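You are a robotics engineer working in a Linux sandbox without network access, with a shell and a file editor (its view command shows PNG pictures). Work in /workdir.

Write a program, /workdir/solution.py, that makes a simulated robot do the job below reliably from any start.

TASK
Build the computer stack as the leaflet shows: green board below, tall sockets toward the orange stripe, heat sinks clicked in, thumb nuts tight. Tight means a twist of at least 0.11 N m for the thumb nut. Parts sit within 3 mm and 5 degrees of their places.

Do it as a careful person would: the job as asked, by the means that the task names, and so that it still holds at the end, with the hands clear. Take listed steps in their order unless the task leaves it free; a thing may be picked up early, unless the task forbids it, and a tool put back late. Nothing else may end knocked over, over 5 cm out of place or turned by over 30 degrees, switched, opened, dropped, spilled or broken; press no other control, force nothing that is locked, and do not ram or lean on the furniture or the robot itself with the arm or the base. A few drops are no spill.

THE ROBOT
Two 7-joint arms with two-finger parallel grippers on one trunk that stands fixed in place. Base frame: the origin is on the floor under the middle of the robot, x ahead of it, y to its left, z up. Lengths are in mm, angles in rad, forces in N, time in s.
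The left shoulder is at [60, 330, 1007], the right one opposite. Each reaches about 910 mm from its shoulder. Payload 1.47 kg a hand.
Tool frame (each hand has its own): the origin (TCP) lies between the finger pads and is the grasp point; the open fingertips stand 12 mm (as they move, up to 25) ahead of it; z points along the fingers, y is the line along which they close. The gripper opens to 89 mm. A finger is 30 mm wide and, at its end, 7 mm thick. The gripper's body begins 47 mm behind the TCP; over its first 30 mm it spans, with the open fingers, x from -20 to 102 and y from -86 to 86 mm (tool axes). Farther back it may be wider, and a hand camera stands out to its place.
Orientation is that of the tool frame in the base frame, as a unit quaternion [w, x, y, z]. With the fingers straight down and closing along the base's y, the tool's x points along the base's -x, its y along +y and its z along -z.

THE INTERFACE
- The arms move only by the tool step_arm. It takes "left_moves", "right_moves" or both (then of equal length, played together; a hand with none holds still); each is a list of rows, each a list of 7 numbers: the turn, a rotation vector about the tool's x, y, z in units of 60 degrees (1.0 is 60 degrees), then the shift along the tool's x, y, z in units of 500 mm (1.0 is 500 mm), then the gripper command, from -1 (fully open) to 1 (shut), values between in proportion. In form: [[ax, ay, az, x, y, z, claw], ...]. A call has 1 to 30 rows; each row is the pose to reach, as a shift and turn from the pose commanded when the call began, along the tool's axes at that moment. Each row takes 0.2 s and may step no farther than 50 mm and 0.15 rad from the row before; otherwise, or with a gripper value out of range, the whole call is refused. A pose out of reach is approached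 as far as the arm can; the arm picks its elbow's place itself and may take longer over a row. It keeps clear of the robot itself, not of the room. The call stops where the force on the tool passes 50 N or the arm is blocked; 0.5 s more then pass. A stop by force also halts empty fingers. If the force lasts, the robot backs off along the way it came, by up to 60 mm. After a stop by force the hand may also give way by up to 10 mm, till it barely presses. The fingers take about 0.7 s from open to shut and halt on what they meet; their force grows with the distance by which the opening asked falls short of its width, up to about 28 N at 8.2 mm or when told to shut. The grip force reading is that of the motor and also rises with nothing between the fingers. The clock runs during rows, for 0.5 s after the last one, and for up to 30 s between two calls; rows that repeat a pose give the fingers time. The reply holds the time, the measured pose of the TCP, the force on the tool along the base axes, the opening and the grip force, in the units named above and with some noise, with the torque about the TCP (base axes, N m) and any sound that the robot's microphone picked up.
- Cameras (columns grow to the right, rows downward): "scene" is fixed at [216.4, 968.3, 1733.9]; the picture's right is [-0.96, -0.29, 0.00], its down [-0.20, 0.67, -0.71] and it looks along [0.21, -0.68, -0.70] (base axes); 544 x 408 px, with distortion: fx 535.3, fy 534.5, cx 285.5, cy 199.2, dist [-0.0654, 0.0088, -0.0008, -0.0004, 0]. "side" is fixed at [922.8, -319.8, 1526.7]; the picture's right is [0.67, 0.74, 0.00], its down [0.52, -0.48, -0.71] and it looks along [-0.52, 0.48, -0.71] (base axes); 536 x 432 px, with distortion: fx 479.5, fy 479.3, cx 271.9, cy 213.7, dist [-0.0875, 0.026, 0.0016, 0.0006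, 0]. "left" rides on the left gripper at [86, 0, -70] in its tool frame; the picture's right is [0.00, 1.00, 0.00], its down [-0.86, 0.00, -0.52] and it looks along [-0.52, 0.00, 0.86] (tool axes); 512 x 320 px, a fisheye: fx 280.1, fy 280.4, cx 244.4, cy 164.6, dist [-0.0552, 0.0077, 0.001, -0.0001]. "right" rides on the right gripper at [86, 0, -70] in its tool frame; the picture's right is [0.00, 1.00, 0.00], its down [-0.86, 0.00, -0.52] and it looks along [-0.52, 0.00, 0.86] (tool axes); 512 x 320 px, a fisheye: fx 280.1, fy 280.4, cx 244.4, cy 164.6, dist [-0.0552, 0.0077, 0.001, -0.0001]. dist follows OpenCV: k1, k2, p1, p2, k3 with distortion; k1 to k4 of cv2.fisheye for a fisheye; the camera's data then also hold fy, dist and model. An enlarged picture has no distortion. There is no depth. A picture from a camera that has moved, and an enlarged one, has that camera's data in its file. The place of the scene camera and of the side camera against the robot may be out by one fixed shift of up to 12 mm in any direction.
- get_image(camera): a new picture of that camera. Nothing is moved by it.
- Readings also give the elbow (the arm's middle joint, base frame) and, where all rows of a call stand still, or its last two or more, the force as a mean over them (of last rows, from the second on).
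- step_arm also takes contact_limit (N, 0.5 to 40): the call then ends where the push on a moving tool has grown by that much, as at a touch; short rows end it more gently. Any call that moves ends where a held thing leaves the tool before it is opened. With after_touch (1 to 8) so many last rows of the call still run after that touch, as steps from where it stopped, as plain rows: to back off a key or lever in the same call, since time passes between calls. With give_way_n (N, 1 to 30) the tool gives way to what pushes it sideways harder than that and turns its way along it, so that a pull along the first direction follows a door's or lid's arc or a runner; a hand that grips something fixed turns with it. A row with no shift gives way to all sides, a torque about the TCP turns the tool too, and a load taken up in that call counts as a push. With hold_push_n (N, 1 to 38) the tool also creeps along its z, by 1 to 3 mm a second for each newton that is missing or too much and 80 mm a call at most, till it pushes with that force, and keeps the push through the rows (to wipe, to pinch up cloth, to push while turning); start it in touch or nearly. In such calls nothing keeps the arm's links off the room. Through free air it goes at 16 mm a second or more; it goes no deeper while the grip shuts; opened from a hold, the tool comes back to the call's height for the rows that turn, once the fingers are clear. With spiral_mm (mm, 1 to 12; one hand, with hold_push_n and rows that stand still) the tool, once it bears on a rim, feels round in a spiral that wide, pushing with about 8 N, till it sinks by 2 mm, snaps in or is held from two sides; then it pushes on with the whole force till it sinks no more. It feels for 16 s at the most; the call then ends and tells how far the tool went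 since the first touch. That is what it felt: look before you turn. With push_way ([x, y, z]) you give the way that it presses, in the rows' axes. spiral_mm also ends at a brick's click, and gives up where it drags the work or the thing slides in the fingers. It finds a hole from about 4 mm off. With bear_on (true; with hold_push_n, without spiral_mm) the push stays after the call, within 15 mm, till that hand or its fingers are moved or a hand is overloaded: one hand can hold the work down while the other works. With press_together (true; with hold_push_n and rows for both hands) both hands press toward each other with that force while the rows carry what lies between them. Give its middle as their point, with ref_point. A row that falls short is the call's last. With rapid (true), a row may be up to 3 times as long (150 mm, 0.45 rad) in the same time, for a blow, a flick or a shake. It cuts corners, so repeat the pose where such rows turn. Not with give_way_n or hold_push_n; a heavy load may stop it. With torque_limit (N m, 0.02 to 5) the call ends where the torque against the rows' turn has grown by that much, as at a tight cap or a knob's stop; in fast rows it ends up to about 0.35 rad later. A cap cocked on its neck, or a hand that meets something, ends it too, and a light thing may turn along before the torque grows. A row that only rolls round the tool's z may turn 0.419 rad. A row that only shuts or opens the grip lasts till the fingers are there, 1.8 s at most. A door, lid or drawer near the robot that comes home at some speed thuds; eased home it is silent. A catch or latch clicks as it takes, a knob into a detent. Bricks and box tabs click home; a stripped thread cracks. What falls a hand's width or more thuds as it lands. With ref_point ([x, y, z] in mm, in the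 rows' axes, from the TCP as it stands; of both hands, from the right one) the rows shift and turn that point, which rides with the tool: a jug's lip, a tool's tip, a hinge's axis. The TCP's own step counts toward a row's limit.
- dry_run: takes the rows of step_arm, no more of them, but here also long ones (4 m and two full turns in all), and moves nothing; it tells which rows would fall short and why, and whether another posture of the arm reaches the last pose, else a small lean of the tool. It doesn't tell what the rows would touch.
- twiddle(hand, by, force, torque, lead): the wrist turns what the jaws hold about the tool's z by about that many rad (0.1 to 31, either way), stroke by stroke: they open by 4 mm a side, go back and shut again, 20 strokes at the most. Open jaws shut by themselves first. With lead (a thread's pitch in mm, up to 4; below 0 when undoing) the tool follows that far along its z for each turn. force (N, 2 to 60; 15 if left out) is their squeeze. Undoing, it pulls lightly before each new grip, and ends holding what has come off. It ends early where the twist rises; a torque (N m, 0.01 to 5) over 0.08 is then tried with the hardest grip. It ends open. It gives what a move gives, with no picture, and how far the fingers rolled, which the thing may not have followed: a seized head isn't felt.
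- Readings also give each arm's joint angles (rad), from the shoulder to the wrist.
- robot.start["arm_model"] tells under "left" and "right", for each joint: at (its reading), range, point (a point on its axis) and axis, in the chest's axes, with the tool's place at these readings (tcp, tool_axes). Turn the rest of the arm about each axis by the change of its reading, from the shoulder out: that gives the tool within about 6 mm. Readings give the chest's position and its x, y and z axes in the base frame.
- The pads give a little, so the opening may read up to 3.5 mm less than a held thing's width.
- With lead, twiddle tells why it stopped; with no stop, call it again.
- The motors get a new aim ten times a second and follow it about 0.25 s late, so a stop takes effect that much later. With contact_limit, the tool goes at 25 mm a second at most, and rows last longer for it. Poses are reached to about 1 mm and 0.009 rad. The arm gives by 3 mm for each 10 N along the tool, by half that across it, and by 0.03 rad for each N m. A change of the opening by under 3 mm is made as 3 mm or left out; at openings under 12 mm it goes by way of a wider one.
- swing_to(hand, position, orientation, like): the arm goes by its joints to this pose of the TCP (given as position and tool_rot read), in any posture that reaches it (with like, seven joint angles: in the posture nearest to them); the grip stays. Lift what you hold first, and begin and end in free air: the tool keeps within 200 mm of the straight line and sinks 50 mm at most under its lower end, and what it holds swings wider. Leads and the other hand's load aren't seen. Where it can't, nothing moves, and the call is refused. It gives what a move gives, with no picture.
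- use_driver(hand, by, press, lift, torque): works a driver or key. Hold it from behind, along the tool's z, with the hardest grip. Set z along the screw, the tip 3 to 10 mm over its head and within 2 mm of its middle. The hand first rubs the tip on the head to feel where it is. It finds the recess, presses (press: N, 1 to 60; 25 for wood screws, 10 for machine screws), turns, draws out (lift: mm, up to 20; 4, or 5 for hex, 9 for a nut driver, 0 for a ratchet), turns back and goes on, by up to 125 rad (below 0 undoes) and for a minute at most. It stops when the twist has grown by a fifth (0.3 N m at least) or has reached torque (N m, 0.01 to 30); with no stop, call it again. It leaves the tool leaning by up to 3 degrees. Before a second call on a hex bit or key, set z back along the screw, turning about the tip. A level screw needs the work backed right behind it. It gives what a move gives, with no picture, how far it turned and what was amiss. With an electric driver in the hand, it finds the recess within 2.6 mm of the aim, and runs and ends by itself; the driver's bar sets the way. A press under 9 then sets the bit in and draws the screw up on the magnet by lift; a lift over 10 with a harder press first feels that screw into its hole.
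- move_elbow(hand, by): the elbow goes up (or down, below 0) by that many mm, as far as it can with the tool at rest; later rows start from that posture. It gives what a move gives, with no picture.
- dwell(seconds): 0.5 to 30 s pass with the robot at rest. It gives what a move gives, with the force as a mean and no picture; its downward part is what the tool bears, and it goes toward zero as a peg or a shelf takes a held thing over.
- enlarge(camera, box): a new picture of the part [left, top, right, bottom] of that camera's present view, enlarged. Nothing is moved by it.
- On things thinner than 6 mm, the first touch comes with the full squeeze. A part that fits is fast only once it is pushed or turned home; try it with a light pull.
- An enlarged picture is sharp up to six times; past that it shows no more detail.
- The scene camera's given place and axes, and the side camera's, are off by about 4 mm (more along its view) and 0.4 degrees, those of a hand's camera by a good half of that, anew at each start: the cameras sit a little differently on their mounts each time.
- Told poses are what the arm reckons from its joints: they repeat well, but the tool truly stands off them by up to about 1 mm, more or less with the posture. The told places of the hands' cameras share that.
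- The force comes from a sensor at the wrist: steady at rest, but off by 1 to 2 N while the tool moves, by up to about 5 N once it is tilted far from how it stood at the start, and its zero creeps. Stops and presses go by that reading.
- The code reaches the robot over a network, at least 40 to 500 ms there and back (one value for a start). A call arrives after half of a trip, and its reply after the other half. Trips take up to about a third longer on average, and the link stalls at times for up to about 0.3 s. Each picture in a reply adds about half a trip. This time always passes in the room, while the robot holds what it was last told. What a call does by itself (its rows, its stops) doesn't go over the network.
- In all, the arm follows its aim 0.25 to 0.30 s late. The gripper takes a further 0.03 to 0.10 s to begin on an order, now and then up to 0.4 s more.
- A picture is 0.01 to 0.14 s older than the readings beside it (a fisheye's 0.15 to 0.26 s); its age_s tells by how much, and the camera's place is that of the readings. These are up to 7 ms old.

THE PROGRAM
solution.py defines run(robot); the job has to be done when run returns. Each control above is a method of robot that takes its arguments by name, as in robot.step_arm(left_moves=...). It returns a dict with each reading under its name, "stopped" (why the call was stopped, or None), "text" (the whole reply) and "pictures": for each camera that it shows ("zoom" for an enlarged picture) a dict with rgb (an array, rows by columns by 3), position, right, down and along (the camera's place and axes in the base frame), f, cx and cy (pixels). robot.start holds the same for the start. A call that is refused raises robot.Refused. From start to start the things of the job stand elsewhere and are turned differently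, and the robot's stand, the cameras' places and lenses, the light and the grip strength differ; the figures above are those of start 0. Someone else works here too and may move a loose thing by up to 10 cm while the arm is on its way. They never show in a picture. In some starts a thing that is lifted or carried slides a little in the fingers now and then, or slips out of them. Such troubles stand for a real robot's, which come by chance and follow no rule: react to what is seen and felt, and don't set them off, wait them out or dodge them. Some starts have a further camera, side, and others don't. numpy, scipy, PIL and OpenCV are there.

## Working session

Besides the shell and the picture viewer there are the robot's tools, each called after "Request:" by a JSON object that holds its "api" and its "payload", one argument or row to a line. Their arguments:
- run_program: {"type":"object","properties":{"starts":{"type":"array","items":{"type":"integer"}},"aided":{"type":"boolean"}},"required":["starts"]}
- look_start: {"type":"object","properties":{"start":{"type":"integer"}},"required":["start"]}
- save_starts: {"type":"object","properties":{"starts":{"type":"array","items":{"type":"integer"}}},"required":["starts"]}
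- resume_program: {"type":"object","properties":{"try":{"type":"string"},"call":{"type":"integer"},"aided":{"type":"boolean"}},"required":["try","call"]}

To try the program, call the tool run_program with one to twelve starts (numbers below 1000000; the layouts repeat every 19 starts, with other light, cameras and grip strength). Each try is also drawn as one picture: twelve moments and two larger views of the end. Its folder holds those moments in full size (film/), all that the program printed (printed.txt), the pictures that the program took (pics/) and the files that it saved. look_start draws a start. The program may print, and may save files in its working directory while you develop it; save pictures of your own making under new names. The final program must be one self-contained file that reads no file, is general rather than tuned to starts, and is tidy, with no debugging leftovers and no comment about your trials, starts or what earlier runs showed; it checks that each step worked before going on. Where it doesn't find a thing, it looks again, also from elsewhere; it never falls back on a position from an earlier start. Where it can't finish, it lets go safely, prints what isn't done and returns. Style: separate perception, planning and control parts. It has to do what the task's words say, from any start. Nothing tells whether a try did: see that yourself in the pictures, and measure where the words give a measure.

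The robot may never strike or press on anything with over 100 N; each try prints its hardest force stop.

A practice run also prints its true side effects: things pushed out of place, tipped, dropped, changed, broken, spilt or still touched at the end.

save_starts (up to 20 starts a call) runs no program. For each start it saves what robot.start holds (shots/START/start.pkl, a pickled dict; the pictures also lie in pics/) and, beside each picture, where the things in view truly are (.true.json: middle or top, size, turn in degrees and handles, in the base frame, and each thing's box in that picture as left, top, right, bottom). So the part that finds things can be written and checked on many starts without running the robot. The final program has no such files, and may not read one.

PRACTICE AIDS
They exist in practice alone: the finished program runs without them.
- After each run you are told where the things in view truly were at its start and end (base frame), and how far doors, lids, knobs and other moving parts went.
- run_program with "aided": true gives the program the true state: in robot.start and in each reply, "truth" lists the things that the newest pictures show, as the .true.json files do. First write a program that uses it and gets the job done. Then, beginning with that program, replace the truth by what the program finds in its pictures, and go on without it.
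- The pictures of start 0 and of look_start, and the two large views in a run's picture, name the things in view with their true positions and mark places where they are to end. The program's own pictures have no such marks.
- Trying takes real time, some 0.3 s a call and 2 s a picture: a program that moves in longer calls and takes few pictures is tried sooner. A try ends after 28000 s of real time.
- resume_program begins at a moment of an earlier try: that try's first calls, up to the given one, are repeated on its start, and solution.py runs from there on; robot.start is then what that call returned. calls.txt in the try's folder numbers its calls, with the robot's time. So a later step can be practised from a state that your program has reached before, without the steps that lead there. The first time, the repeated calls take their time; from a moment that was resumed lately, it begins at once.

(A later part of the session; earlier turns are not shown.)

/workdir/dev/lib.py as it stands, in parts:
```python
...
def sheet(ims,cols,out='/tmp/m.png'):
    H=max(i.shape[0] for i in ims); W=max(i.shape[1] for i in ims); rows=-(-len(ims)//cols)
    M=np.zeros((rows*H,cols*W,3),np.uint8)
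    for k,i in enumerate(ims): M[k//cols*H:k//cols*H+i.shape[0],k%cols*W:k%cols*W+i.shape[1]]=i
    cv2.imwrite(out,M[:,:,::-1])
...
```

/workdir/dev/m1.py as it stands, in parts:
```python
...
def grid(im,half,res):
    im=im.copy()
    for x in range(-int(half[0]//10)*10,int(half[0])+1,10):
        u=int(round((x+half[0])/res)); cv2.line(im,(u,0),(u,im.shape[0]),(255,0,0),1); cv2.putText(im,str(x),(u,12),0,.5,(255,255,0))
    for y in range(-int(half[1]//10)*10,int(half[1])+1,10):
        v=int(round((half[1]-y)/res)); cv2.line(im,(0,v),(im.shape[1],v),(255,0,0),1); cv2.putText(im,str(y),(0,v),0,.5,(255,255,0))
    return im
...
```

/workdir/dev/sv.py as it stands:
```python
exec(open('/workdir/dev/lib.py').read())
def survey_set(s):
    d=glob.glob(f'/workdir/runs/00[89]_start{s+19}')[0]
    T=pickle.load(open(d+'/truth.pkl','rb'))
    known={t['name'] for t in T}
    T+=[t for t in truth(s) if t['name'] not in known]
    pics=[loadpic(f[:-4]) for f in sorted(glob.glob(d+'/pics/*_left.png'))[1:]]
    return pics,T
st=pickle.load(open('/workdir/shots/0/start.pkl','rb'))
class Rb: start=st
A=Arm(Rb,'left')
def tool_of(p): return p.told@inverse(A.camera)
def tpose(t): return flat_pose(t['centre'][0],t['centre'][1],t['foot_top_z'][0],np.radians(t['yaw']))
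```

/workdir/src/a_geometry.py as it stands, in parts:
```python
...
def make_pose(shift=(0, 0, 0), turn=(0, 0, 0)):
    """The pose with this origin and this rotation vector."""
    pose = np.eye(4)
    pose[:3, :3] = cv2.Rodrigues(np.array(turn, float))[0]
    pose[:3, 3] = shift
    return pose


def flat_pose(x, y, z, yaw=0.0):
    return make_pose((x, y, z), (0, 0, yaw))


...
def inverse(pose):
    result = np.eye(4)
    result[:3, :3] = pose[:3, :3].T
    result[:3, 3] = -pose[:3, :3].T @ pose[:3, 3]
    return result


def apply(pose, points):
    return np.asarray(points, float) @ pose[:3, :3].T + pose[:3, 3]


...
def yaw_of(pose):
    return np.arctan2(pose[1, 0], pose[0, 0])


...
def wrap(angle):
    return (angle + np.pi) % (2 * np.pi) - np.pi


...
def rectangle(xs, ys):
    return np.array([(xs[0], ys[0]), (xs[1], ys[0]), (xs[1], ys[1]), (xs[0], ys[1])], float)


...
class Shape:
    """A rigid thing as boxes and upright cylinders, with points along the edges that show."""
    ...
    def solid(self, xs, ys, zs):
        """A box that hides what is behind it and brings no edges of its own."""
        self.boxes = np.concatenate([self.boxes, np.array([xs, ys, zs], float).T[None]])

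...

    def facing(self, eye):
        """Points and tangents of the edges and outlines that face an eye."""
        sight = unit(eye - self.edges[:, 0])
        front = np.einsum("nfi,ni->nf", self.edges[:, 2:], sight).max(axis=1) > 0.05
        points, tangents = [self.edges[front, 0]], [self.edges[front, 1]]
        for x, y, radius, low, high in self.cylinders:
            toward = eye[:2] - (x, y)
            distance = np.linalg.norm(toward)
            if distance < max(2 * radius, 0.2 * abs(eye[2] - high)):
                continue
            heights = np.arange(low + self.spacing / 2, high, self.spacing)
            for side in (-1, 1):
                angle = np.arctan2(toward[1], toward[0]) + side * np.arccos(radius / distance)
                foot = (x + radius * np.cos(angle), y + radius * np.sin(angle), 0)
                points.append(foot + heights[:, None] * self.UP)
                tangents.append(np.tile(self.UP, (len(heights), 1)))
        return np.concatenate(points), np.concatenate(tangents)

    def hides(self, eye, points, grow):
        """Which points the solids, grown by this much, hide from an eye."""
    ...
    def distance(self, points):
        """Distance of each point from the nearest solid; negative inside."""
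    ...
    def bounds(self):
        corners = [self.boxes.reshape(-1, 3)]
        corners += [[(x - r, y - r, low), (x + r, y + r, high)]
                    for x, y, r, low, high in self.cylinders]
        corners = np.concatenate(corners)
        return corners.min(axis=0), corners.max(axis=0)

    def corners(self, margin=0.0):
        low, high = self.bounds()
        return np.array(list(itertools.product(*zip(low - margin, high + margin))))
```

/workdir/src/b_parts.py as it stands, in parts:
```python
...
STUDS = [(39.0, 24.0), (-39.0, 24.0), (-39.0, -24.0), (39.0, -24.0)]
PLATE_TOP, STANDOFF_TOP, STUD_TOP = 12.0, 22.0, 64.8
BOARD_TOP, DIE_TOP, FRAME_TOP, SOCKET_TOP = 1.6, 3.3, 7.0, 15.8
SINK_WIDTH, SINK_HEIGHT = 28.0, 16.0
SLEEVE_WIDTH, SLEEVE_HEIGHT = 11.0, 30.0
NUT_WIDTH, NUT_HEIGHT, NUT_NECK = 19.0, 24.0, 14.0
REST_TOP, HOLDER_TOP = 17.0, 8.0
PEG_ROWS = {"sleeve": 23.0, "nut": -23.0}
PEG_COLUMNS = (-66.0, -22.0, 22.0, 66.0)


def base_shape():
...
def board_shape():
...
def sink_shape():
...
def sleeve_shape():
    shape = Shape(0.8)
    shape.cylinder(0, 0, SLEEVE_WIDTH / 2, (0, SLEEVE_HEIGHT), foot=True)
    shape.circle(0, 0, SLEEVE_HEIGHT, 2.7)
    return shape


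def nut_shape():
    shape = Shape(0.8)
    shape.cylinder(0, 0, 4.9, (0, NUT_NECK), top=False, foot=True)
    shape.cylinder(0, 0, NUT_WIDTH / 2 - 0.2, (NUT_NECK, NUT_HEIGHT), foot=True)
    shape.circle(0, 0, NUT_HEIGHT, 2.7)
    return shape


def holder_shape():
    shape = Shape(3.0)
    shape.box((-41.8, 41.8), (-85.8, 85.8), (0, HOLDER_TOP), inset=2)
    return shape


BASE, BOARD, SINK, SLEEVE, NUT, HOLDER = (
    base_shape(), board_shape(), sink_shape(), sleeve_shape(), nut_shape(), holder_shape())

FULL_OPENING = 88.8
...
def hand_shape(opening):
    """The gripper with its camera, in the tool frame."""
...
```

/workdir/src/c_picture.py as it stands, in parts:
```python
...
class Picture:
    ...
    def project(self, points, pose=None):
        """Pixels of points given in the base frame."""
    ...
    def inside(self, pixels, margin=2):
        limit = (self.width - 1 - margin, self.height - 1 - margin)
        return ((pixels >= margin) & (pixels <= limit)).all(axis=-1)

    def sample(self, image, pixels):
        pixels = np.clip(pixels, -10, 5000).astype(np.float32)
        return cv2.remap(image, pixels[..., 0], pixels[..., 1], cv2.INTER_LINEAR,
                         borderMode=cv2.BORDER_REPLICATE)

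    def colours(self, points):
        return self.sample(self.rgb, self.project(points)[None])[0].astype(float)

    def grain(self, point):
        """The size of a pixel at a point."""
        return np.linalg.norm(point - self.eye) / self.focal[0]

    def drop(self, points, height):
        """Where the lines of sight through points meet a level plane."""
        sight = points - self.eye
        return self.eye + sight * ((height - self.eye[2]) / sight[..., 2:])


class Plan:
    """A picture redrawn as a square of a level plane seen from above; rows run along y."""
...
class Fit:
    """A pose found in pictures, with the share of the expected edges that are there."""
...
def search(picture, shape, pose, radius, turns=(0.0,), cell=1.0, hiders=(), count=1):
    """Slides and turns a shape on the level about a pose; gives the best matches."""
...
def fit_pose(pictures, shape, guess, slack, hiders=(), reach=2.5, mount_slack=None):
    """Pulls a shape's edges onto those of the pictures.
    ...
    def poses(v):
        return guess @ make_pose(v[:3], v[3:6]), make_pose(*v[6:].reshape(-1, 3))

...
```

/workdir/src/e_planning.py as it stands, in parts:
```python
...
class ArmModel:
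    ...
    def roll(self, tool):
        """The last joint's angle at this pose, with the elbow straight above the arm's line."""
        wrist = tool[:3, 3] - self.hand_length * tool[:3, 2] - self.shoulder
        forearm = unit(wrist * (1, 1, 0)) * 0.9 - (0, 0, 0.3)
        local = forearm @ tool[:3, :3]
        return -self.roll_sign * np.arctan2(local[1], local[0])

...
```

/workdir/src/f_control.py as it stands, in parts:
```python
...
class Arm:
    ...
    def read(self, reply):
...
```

View /tmp/m.png

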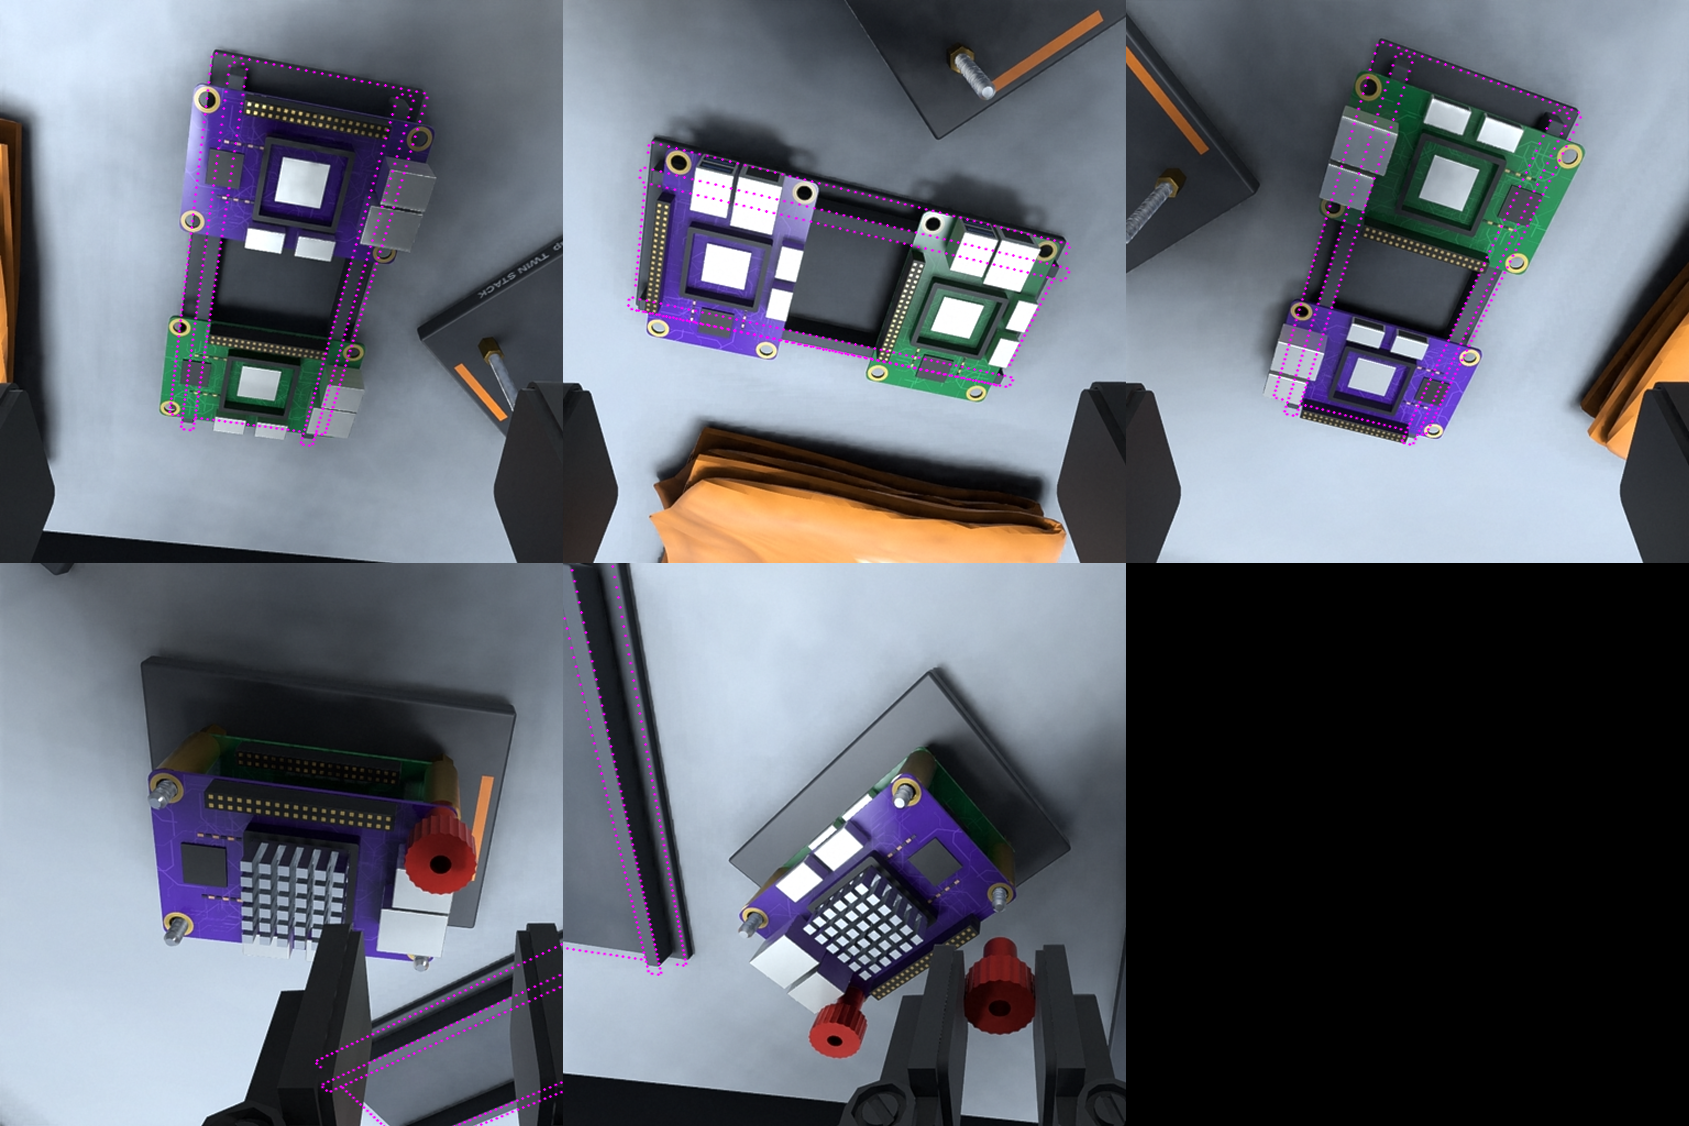

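```bash
cd /workdir; python - <<'E'
s=open('src/a_geometry.py').read()
s=s.replace('''    def facing(self, eye):''','''    def add(self, other, shift, edges=True):
        """Takes in another shape, moved but not turned."""
        x, y, z = shift
        self.boxes = np.concatenate([self.boxes, other.boxes + shift])
        self.cylinders += [tuple(np.add(c, (x, y, 0, z, z))) for c in other.cylinders]
        self.edges = np.concatenate([self.edges, other.edges + np.outer((1, 0, 0, 0), shift)])
        return self

    def facing(self, eye):'''.replace(", edges=True",""))
s=s.replace('''        return np.array(list(itertools.product(*zip(low - margin, high + margin))))
''','''        return np.array(list(itertools.product(*zip(low - margin, high + margin))))

    def middle(self):
        return np.mean(self.bounds(), axis=0)


def clearance(first, second, enough=15.0):
    """The least distance between two placed shapes, each given as (shape, pose)."""
    least = enough
    for (shape, pose), (other, where) in ((first, second), (second, first)):
        points = apply(inverse(pose) @ where, other.edges[:, 0])
        low, high = shape.bounds()
        near = ((points > low - enough) & (points < high + enough)).all(axis=1)
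        if near.any():
            least = min(least, shape.distance(points[near]).min())
    return least
''')
open('src/a_geometry.py','w').write(s)

s=open('src/b_parts.py').read()
s=s.replace('''BASE, BOARD, SINK, SLEEVE, NUT, HOLDER = (
    base_shape(), board_shape(), sink_shape(), sleeve_shape(), nut_shape(), holder_shape())
''','''def rest_shape():
    shape = Shape(3.0)
    shape.box((-39.8, 39.8), (-87.8, 87.8), (0, 5), inset=2)
    for xs in ((-33, -27), (27, 33)):
        shape.box(xs, (-85, 85), (5, REST_TOP))
    return shape


def leaflet_shape():
    """The sheet with a margin and the room behind it; y runs up the sheet, z out of it."""
    shape = Shape(12.0)
    half, length = LEAFLET_WIDTH / 2 + 8, LEAFLET_LENGTH + 8
    shape.box((-half, half), (-8, length), (-100, 8), posts=True)
    return shape


BASE, BOARD, SINK, SLEEVE, NUT = base_shape(), board_shape(), sink_shape(), sleeve_shape(), nut_shape()
HOLDER, REST, LEAFLET = holder_shape(), rest_shape(), leaflet_shape()


@dataclass(frozen=True)
class Grip:
    """Where the fingertips go on a part, and the directions that the hand's camera may face."""
    tip: tuple
    headings: tuple
    width: float
    play: float = 10.0
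    cost: float = 0.0
    for_fitting: bool = True


@dataclass(eq=False)
class Kind:
    """A kind of part: its looks, the turns that leave it the same, and how it is held."""
    name: str
    shape: Shape
    hue: float
    size: float
    painted: tuple
    like_turns: tuple
    grips: tuple = ()


def headings(count, first=0.0):
    return tuple(first + 2 * np.pi * np.arange(count) / count)


def board_kind(name, hue):
    painted = [(x, y, BOARD_TOP) for x in (-30, -20, 21) for y in (-18, 18)]
    return Kind(name, BOARD, hue, 60, painted, headings(1), (
        Grip((0, 0, -3), headings(2), 58, 12),
        Grip((0, 0, 1.8), headings(2), 57.3, 12, cost=2),
        Grip((35, -7.5, 11), headings(2, np.pi / 2), 20, 4, cost=4, for_fitting=False)))


ANY_WAY = headings(24)
BASE_PLATE = Kind("base", BASE, 41, 12, [(56, y, PLATE_TOP) for y in (-15, 0, 15)], headings(1))
GREEN_BOARD, PURPLE_BOARD = board_kind("green board", 147), board_kind("purple board", -64)
HEAT_SINK = Kind("heat sink", SINK, None, 34, (), headings(4),
                 (Grip((0, 0, 9), headings(4), SINK_WIDTH),))
BRASS_SLEEVE = Kind("sleeve", SLEEVE, 69, 14, [(0, 0, z) for z in (6, 12, 18)], ANY_WAY,
                    (Grip((0, 0, 20), ANY_WAY, SLEEVE_WIDTH),))
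THUMB_NUT = Kind("thumb nut", NUT, 8, 22, [(0, 0, z) for z in (6, 12, 15)], ANY_WAY,
                 (Grip((0, 0, 18.5), ANY_WAY, NUT_WIDTH),))


@dataclass(eq=False)
class Step:
    """A part's seat in the frame of the base, and the height at which its way in begins."""
    name: str
    kind: Kind
    seat: tuple
    mouth: float


def leaflet_steps():
    upper = STANDOFF_TOP + BOARD_TOP + SLEEVE_HEIGHT
    return [
        Step("green board", GREEN_BOARD, (0, 0, STANDOFF_TOP), STUD_TOP),
        Step("lower heat sink", HEAT_SINK, (0, 0, STANDOFF_TOP + DIE_TOP), STANDOFF_TOP + FRAME_TOP),
        *(Step(f"sleeve {n}", BRASS_SLEEVE, (*stud, STANDOFF_TOP + BOARD_TOP), STUD_TOP)
          for n, stud in enumerate(STUDS, 1)),
        Step("purple board", PURPLE_BOARD, (0, 0, upper), STUD_TOP),
        Step("upper heat sink", HEAT_SINK, (0, 0, upper + DIE_TOP), upper + FRAME_TOP),
        *(Step(f"thumb nut {n}", THUMB_NUT, (*STUDS[index], upper + BOARD_TOP), STUD_TOP)
          for n, index in enumerate((0, 2, 1, 3), 1))]

''')
s=s.replace('''PEG_ROWS = {"sleeve": 23.0, "nut": -23.0}
PEG_COLUMNS = (-66.0, -22.0, 22.0, 66.0)
''','''LEAFLET_WIDTH, LEAFLET_LENGTH, LEAFLET_SLOPE = 420.0, 297.0, 1.095
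''')
open('src/b_parts.py','w').write(s)
E
cat > src/d_finding.py <<'E'
def match(picture, shape, guesses, radius, turns, slack, hiders=(), good=0.85):
    """The best fit of a shape within `radius` of any of the guessed poses."""
    best = Fit(guesses[0], 0.0)
    for guess in guesses:
        cell = float(np.clip(max(1.5 * picture.grain(guess[:3, 3]), radius / 60), 0.4, 2.0))
        for rough in search(picture, shape, guess, radius, turns, cell, hiders):
            fit = fit_pose([picture], shape, rough.pose, slack, hiders, reach=1.0 + 1.5 * cell)
            best = max(best, fit, key=lambda f: f.score)
        if best.score > good:
            break
    return best


# ======================================================================================
# Perception: finding things on the bench
# ======================================================================================

def tint(rgb, grey=(128, 128, 128)):
    """Hue in degrees, chroma and lightness, against a colour that counts as grey."""
    light = np.log(np.asarray(rgb, np.float32) + 8) - np.log(np.asarray(grey, np.float32) + 8)
    red, yellow = light[..., 0] - light[..., 1], light[..., 1] - light[..., 2]
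    return np.degrees(np.arctan2(yellow, red)), np.hypot(red, yellow), light.mean(axis=-1)


def hue_gap(hue, other):
    return np.abs((hue - other + 180) % 360 - 180)


def has_colour(picture, kind, pose):
    if kind.hue is None:
        return True
    hue, chroma, _ = tint(picture.colours(apply(pose, kind.painted)))
    return ((hue_gap(hue, kind.hue) < 32) & (chroma > 0.12)).mean() > 0.3


class Overview:
    """A wide picture of the bench, seen from above, that tells where to look closer."""

    CELL = 2.0

    def __init__(self, picture, bench, hand):
        self.picture, self.bench, self.hand = picture, bench, hand
        self.plan = Plan(picture, picture.eye + 150 * picture.pose[:3, 2], 520, bench + 12, self.CELL)
        x, y = np.meshgrid(self.plan.xs, self.plan.ys)
        self.points = np.stack([x, y, np.full_like(x, bench + 12)], axis=-1)
        self.seen = self.plan.seen & ~self.behind(*hand)
        rgb = self.plan.rgb()
        _, chroma, light = tint(rgb)
        self.rough = np.hypot(*(cv2.Sobel(light, cv2.CV_32F, *o) / 8 for o in ((1, 0), (0, 1))))
        plain = self.seen & (self.blur(self.rough, 5) < 0.015)
        top = plain & (chroma < 0.3) & (np.abs(light) < 0.6)
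        self.grey = np.median(rgb[top if top.any() else self.seen], axis=0)
        self.hue, self.chroma, self.light = tint(rgb, self.grey)
        self.bare = plain & (self.chroma < 0.07) & (self.light > -0.65)

    def blur(self, image, size):
        return cv2.GaussianBlur(image.astype(np.float32), (0, 0), size / self.CELL)

    def behind(self, shape, pose, grow=3.0):
        """The cells that a placed shape covers in the picture."""
        into, coarse = inverse(pose), self.points[::3, ::3]
        hidden = shape.hides(apply(into, self.picture.eye), apply(into, coarse.reshape(-1, 3)), grow)
        hidden = hidden.reshape(coarse.shape[:2]).repeat(3, axis=0).repeat(3, axis=1)
        return hidden[:self.points.shape[0], :self.points.shape[1]]

    def spots(self, kind, count, known=()):
        """The likeliest places of a kind of part, away from the shapes already known."""
        free = self.seen.copy()
        for shape, pose in known:
            free &= ~self.behind(outline_of(shape), pose)
        if kind.hue is None:
            mark = np.minimum(self.rough / 0.04, 1) * (self.chroma < 0.15)
        else:
            mark = np.exp(-(hue_gap(self.hue, kind.hue) / 14) ** 2) * np.clip(self.chroma * 4 - 0.6, 0, 1)
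        mark = mark * free
        around = (~self.bare & free) if kind.hue is None else (self.chroma > 0.3) & free
        blobs = self.blur(mark, kind.size / 3.5) - 0.7 * self.blur(around, kind.size)
        reach = int(kind.size / self.CELL / 2) * 2 + 5
        peaks = (blobs == cv2.dilate(blobs, np.ones((reach, reach)))) & (blobs > 0.05) & free
        order = np.argsort(-blobs[peaks])[:count]
        return list(self.points[peaks][order])

    def bare_spots(self, radius):
        """Places on the bench with nothing within this radius, on a grid."""
        room = cv2.distanceTransform(self.bare.astype(np.uint8), cv2.DIST_L2, 5) * self.CELL
        return self.points[::10, ::10][room[::10, ::10] > radius] * (1, 1, 0) + (0, 0, self.bench)

    def leaflet(self):
        """The pose of the leaflet's sheet, as a cream rectangle that leans back."""
        picture = self.picture
        hue, chroma, light = tint(cv2.GaussianBlur(picture.rgb, (0, 0), 1), self.grey)
        cream = (hue_gap(hue, 53) < 40) & (chroma > 0.05) & (chroma < 0.25) & (light > -0.4)
        paper = cream | ((light > 0.3) & (chroma < 0.25))
        paper = cv2.morphologyEx(paper.astype(np.float32), cv2.MORPH_OPEN, np.ones((3, 3)))
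        paper = cv2.GaussianBlur(paper, (0, 0), 1.5) - 0.4
        half, length = LEAFLET_WIDTH / 2, LEAFLET_LENGTH
        lean = make_pose(turn=(LEAFLET_SLOPE, 0, 0))
        best = np.array([*self.points[len(self.points) // 2, len(self.points) // 2, :2], 0.0])
        for shift, turn, band in ((520, np.pi, 35), (40, 0.2, 18), (10, 0.05, 7)):
            count = 27 if turn > 1 else 9
            rims = [np.concatenate([np.linspace(a, b, 8) for a, b in zip(rim, np.roll(rim, 1, 0))])
                    for rim in (rectangle((-half - g, half + g), (-g, length + g)) for g in (-band, band))]
            probes = apply(lean, np.pad(np.concatenate(rims), ((0, 0), (0, 1))))
            probes[:, 2] = np.maximum(probes[:, 2], 0)
            steps = np.linspace(-shift, shift, count)
            feet = np.array([(best[0] + x, best[1] + y, self.bench) for x in steps for y in steps])
            scores, yaws = [], best[2] + np.linspace(-turn, turn, count + 4)
            for yaw in yaws:
                pixels = picture.project(feet[:, None] + apply(flat_pose(0, 0, 0, yaw), probes))
                values = picture.sample(paper, pixels) * picture.inside(pixels)
                facing = (picture.eye - feet)[:, :2] @ (np.sin(yaw), -np.cos(yaw)) > -100
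                scores.append((values[:, :32].mean(axis=1) - np.maximum(values[:, 32:], -0.1).mean(axis=1)) * facing)
            index, foot = np.unravel_index(np.argmax(scores), np.shape(scores))
            best = np.array([*feet[foot, :2], yaws[index]])
        return Fit(flat_pose(*best[:2], self.bench, best[2]) @ lean, float(np.max(scores)))


def outline_of(shape):
    """The box round a shape."""
    box = Shape(shape.spacing)
    box.solid(*np.transpose(shape.bounds()))
    return box
E
cat > /tmp/t.py <<'E'
exec(open('/workdir/dev/sv.py').read())
import time
K={'stack base':BASE_PLATE,'green circuit board':GREEN_BOARD,'purple circuit board':PURPLE_BOARD,'heat sink':HEAT_SINK,'brass sleeve':BRASS_SLEEVE,'thumb nut':THUMB_NUT}
for s in range(19):
    pics,T=survey_set(s)
    line=''
    for p in pics:
        t0=time.time(); o=Overview(p,740,(hand_shape(88.8),tool_of(p))); t1=time.time()
        lf=o.leaflet(); t2=time.time()
        P=tpose([t for t in T if t['name']=='stack leaflet'][0])@make_pose((0,-96.5,0),(LEAFLET_SLOPE,0,0))
        d=inverse(P)@lf.pose
        line+='| L %.2f %4.0f %3.0f %3.0f '%(lf.score,d[0,3],d[1,3]/np.cos(LEAFLET_SLOPE),np.degrees(wrap(yaw_of(lf.pose)-yaw_of(P))))
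        known=[(LEAFLET,P)]
        for n in ('stack base','green circuit board','purple circuit board','thumb nut','brass sleeve','heat sink'):
            k=K[n]; sp=np.array(o.spots(k,12,known)).reshape(-1,3); r=''
            for t in T:
                if t['name']!=n: continue
                c=apply(tpose(t),(56,0,12) if k is BASE_PLATE else k.shape.middle())
                c=p.drop(c,752); ok=np.where(np.linalg.norm(sp-c,axis=1)<(30 if k.size!=60 and k is BASE_PLATE or k.size==60 else 16))[0]
                r+='%x'%ok[0] if len(ok) else '-'
            known+=[(k.shape,tpose(t)) for t in T if t['name']==n]
            line+=r+' '
    print('%2d'%s,line)
print(t1-t0,t2-t1,time.time()-t2)
E
python /tmp/t.py
```

```text
 0 | L 0.33   -6  -1   0 0 0 0 2310 3210 01 | L 0.25    0   2  -0 0 0 0 3210 3210 10 | L 0.13  -88 125 -36 0 0 0 1230 1023 30 
 1 | L 0.12  -12  66  27 0 0 0 3120 1203 02 | L 0.21   69 207  86 0 0 0 3120 3210 02 | L 0.18   -0 100  -7 0 0 0 0231 2301 05 
 2 | L 0.25  -85 125 -35 0 0 0 ---0 -201 -- | L 0.32   -0  -0  -0 1 0 0 3-10 3-10 0- | L 0.22  126 183 115 0 0 0 3120 0231 56 
 3 | L 0.27   -3   3   1 0 0 0 0321 1032 13 | L 0.06 -189 142 144 0 - 0 3210 3210 51 | L 0.02  345 -557 -94 0 0 0 0231 2310 82 
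 4 | L 0.09  -30  62  48 1 0 0 0132 0231 0- | L 0.11 -297 -98 -37 0 - - 1302 3201 -0 | L 0.20   -5  -5  -0 2 0 0 1320 0132 10 
 5 | L 0.11   -1  36  10 0 0 0 1320 1320 05 | L 0.29    0   2   0 1 0 0 3210 3021 02 | L 0.40    0   4   1 0 0 0 0321 2301 50 
 6 | L 0.13   14  64  19 0 0 0 0123 0321 10 | L 0.31   -2   3  -0 1 0 0 0321 3012 10 | L 0.19  143 245 105 0 0 0 0312 1023 01 
 7 | L 0.10   84  12  12 0 0 0 3120 3012 01 | L 0.12   61 168  56 0 - 0 3210 3210 10 | L 0.38   -1   4  -1 0 0 0 2310 1032 10 
 8 | L 0.13   33  71  19 0 0 0 3120 3012 01 | L 0.12  183 182  58 0 - 0 3210 3210 10 | L 0.43   -1   3  -1 0 0 0 2310 1023 10 
 9 | L 0.07  125 185  70 0 0 0 0231 1032 0- | L 0.02 -253 -688  97 0 - - 3120 3102 -- | L 0.26    2   1  -0 0 - 0 1230 0132 -- 
10 | L 0.41   -1   2  -0 0 0 0 0123 0123 02 | L 0.20   -1  -2   1 0 0 - 0321 3012 52 | L 0.37   -1   2  -0 3 0 0 2310 0123 32 
11 | L 0.13  -15  61  -6 0 0 0 0321 3102 10 | L 0.13   99 217  86 0 - 0 1320 3120 10 | L 0.19  143 241 105 0 0 0 1320 0231 10 
12 | L 0.05   -7  80  55 0 0 0 0123 0321 -0 | L 0.08  319 175  56 0 0 - 2310 1320 01 | L 0.30   -6   3  -0 1 0 - 1320 0123 10 
13 | L 0.17   -1  18   5 0 0 0 1230 0312 02 | L 0.05  342 145  44 1 0 0 3210 3210 02 | L 0.16  -25  85   5 0 0 0 2130 1320 04 
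14 | L 0.12   75  75  19 0 0 0 3120 0213 1- | L 0.15  185 209  95 0 - 0 3120 3120 30 | L 0.19   80 186 141 0 0 0 2310 0213 -- 
15 | L 0.14   94  78  12 0 - 0 0312 3120 05 | L 0.12   56 202  83 0 0 0 3210 3210 07 | L 0.12  -83 131 -39 0 0 0 0231 2130 2b 
16 | L 0.20    7  13   4 0 0 0 0321 2103 01 | L 0.08   59 146  46 0 - 0 1230 3120 01 | L 0.34   -1   1  -1 0 0 0 0321 3102 03 
17 | L 0.11  145  74  20 0 0 0 1320 2103 60 | L 0.05   -6  89  25 1 0 0 3120 3120 20 | L 0.11 -114 104 -26 0 0 0 0321 1320 41 
18 | L 0.21  -19 142 -138 0 0 0 -21- -201 01 | L 0.10   75 186  88 4 0 0 -231 3410 10 | L 0.14 -204 151 -45 0 0 0 2310 1032 21 
0.07483077049255371 0.13242602348327637 0.14135336875915527
```

```bash
cd /workdir; cat > /tmp/t.py <<'E'
exec(open('/workdir/dev/sv.py').read())
ims=[]
for s,i in ((1,0),(9,0),(14,2),(18,0)):
    pics,T=survey_set(s); p=pics[i]
    o=Overview(p,740,(hand_shape(88.8),tool_of(p)))
    hue, chroma, light = tint(cv2.GaussianBlur(p.rgb, (0, 0), 1), o.grey)
    cream = (hue_gap(hue, 53) < 40) & (chroma > 0.05) & (chroma < 0.25) & (light > -0.4)
    paper = cream | ((light > 0.3) & (chroma < 0.25))
    im=p.rgb.copy(); im[paper]=(255,0,255); ims.append(im)
    m=o.plan.rgb().copy(); m[o.bare]=(m[o.bare]*(0.6,1,0.6)).astype(np.uint8); ims.append(m[100:420])
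    r=(np.minimum(o.rough/0.08,1)*255*o.seen).astype(np.uint8); ims.append(np.dstack([r]*3)[100:420])
sheet(ims,3)
E
python /tmp/t.py
```

```text
(no output)
```

View /tmp/m.png

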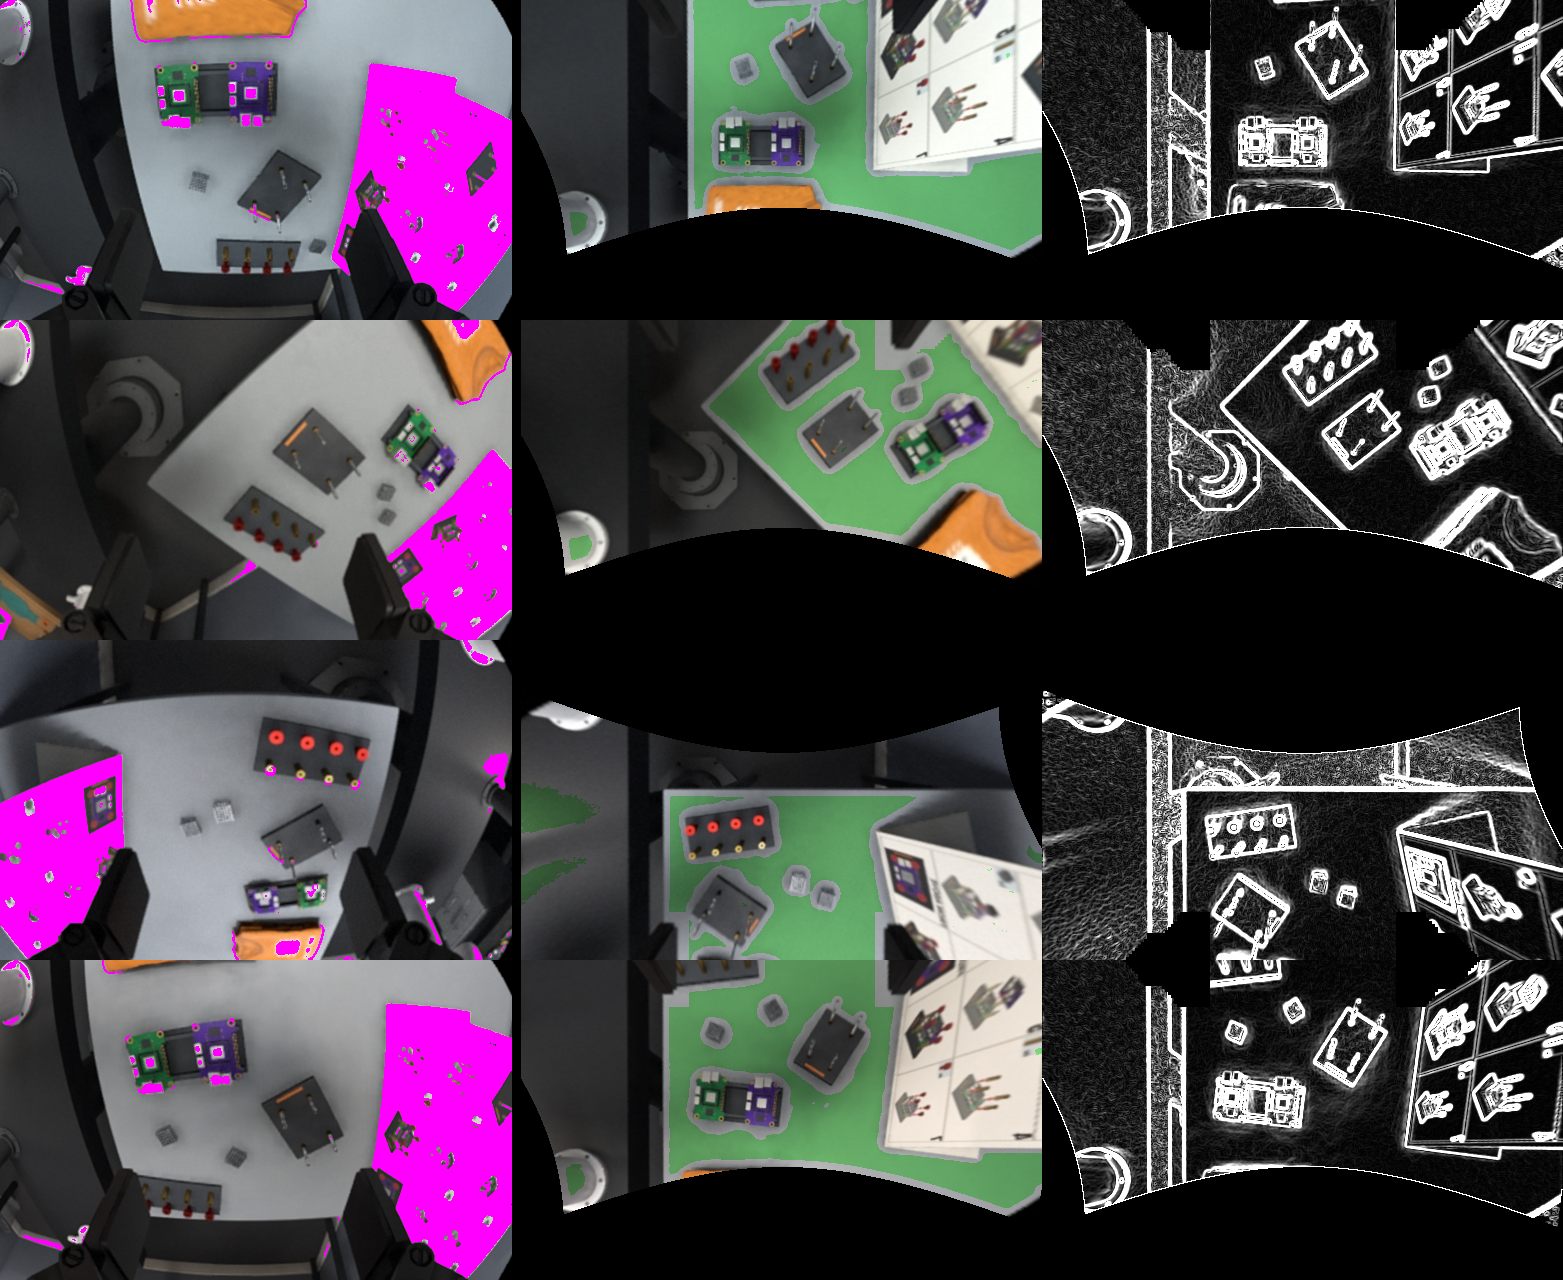

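```bash
cd /workdir; python - <<'E'
s=open('src/d_finding.py').read()
a=s.index("        if kind.hue is None:\n            mark"); b=s.index("        reach = int(kind.size")
s=s[:a]+'''        if kind.hue is None:
            mark = np.minimum(self.rough / 0.035, 1) * (self.chroma < 0.12) * (self.light > -1) * free
            blobs = (self.blur(mark, kind.size / 3.5) - 0.3) * np.minimum(5 * self.blur(self.bare, 22), 1)
        else:
            mark = np.exp(-(hue_gap(self.hue, kind.hue) / 14) ** 2) * np.clip(self.chroma * 4 - 0.6, 0, 1)
            blobs = self.blur(mark * free, kind.size / 3.5) - 0.7 * self.blur(self.chroma > 0.3, kind.size)
'''+s[b:]
a=s.index("    def leaflet(self):"); b=s.index("def outline_of")
s=s[:a]+'''    def paper(self):
        """The pixels that are cream or white."""
        hue, chroma, light = tint(cv2.GaussianBlur(self.picture.rgb, (0, 0), 1), self.grey)
        cream = (hue_gap(hue, 53) < 40) & (chroma > 0.05) & (light > -0.4)
        paper = ((cream | (light > 0.3)) & (chroma < 0.25)).astype(np.float32)
        paper = cv2.morphologyEx(paper, cv2.MORPH_OPEN, np.ones((3, 3)))
        paper = cv2.morphologyEx(paper, cv2.MORPH_CLOSE, np.ones((11, 11)))
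        return cv2.GaussianBlur(paper, (0, 0), 1.5)


def find_leaflet(overviews):
    """The leaflet's sheet: a leaning rectangle with paper inside its rim and none outside."""
    lean, bench = make_pose(turn=(LEAFLET_SLOPE, 0, 0)), overviews[0].bench
    papers = [(view.picture, view.paper()) for view in overviews]
    half, best = LEAFLET_WIDTH / 2, np.array([650.0, 0.0, -np.pi / 2])
    for shift, turn, band, count in ((450, 1.5, 40, 27), (50, 0.2, 20, 9), (12, 0.05, 6, 9)):
        rims = [rectangle((-half - g, half + g), (-g, LEAFLET_LENGTH + g)) for g in (-band, band)]
        probes = np.concatenate([np.linspace(a, b, 8) for rim in rims
                                 for a, b in zip(rim, np.roll(rim, 1, axis=0))])
        probes = apply(lean, np.pad(probes, ((0, 0), (0, 1))))
        probes[:, 2] = np.maximum(probes[:, 2], 0)
        steps, yaws = np.linspace(-shift, shift, count), best[2] + np.linspace(-turn, turn, count)
        feet = np.array([(best[0] + x, best[1] + y, bench) for x in steps for y in steps])
        scores = np.zeros((count, len(feet)))
        for (index, yaw), (picture, paper) in itertools.product(enumerate(yaws), papers):
            pixels = picture.project(feet[:, None] + apply(flat_pose(0, 0, 0, yaw), probes))
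            inner, outer = np.split(picture.sample(paper, pixels), 2, axis=1)
            seen = np.logical_and(*np.split(picture.inside(pixels), 2, axis=1))
            scores[index] += ((inner - 1.2 * outer - 0.1) * seen).mean(axis=1)
        index, foot = np.unravel_index(scores.argmax(), scores.shape)
        best = np.array([*feet[foot, :2], yaws[index]])
    return Fit(flat_pose(*best[:2], bench, best[2]) @ lean, float(scores.max()))


'''+s[b:]
open('src/d_finding.py','w').write(s)
E
cat > /tmp/t.py <<'E'
exec(open('/workdir/dev/sv.py').read())
import time
K={'stack base':BASE_PLATE,'green circuit board':GREEN_BOARD,'purple circuit board':PURPLE_BOARD,'heat sink':HEAT_SINK,'brass sleeve':BRASS_SLEEVE,'thumb nut':THUMB_NUT}
for s in range(19):
    pics,T=survey_set(s)
    line=''; O=[Overview(p,740,(hand_shape(88.8),tool_of(p))) for p in pics]
    P=tpose([t for t in T if t['name']=='stack leaflet'][0])@make_pose((0,-96.5,0),(LEAFLET_SLOPE,0,0))
    for os_ in ([O[0]],[O[2]],[O[0],O[2]]):
        t0=time.time(); lf=find_leaflet(os_); d=inverse(P)@lf.pose; t1=time.time()
        line+='| L %.2f %4.0f %3.0f %3.0f '%(lf.score,d[0,3],d[1,3]/np.cos(LEAFLET_SLOPE),np.degrees(wrap(yaw_of(lf.pose)-yaw_of(P))))
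    for p,o in zip(pics,O):
        known=[(LEAFLET,P)]+[({'stack base':BASE,'peg holder':HOLDER,'board rest':REST}[t['name']],tpose(t)) for t in T if t['name'] in('stack base','peg holder','board rest')]+[(K[t['name']].shape,tpose(t)) for t in T if t['name'] in K and t['name']!='heat sink']
        sp=np.array(o.spots(HEAT_SINK,12,known)).reshape(-1,3); r=''
        for t in T:
            if t['name']!='heat sink': continue
            c=p.drop(apply(tpose(t),SINK.middle()),752); ok=np.where(np.linalg.norm(sp-c,axis=1)<16)[0]
            r+='%x'%ok[0] if len(ok) else '-'
        line+='| %s/%d '%(r,len(sp))
    print('%2d'%s,line)
print(t1-t0)
E
python /tmp/t.py
```

```text
 0 | L 0.08   77  20  15 | L 0.05    7  74 -20 | L 0.08  281 114  47 | 10/12 | 10/12 | 01/12 
 1 | L 0.12   -9  62  13 | L 0.17  107  -3  -0 | L 0.52   -1  -1  -0 | 02/12 | 01/12 | 01/12 
 2 | L 0.06  186 106  42 | L 0.32    2   3  -0 | L 0.45    2   3  -0 | --/12 | 01/12 | 01/12 
 3 | L 0.27   -4   1   1 | L 0.06 -270 -131  50 | L 0.14  -14   1  -1 | 10/12 | -0/12 | 40/12 
 4 | L 0.08  -28  64  47 | L 0.19  -12  -4  -0 | L 0.40   -2  -5   1 | 0-/12 | -0/12 | 10/12 
 5 | L 0.15 -193 191 -96 | L 0.38    0   4   1 | L 0.61   -4   2   1 | 10/12 | 10/12 | 10/12 
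 6 | L 0.20    9  -1   1 | L 0.40    2   5   0 | L 0.37    9   2   1 | 10/12 | 10/12 | 01/12 
 7 | L 0.07 -188 167 -92 | L 0.41   -2   3  -0 | L 0.65   -2   3  -0 | 01/12 | 10/12 | 01/12 
 8 | L 0.02  314 189  42 | L 0.39    2   2  -0 | L 0.58    2   2  -0 | 0-/12 | 10/12 | 10/12 
 9 | L 0.03   80  45  51 | L 0.24    1  -2   0 | L 0.29  -62   2  -1 | 01/12 | --/12 | 0-/12 
10 | L 0.39    1  -1  -1 | L 0.20  137 202 110 | L 0.75    1  -0  -0 | 01/12 | 1-/12 | 10/12 
11 | L 0.03  206 110  32 | L 0.40   -1   7   1 | L 0.60    3   3   1 | 01/12 | 10/12 | 10/12 
12 | L 0.06  -30 107  47 | L 0.25   -3   2  -0 | L 0.01   -8 150  47 | -0/12 | 10/12 | 10/12 
13 | L 0.25   -2   2   0 | L 0.20   -3  11  -3 | L 0.29  -12  45  -2 | 10/12 | 10/12 | 10/12 
14 | L 0.09  107  69  19 | L 0.18  -29  89  -6 | L 0.17  -18  53  -2 | 01/12 | 10/12 | 0-/12 
15 | L 0.06   82  47  13 | L 0.10  -87 117 -35 | L 0.52    3   0   1 | 01/12 | 0-/12 | 01/12 
16 | L 0.26    3  11   4 | L 0.09   -6 138 -17 | L 0.72   -1  -1  -0 | 01/12 | 01/12 | 01/12 
17 | L 0.36    4   1   1 | L 0.04 -109  87 -24 | L 0.23   -8  45  -8 | 10/12 | 10/12 | 01/12 
18 | L 0.20   -4   6   2 | L 0.09   -5  55 -14 | L 0.22   -1  63 -11 | 01/12 | 10/12 | 10/12 
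0.29105281829833984
```

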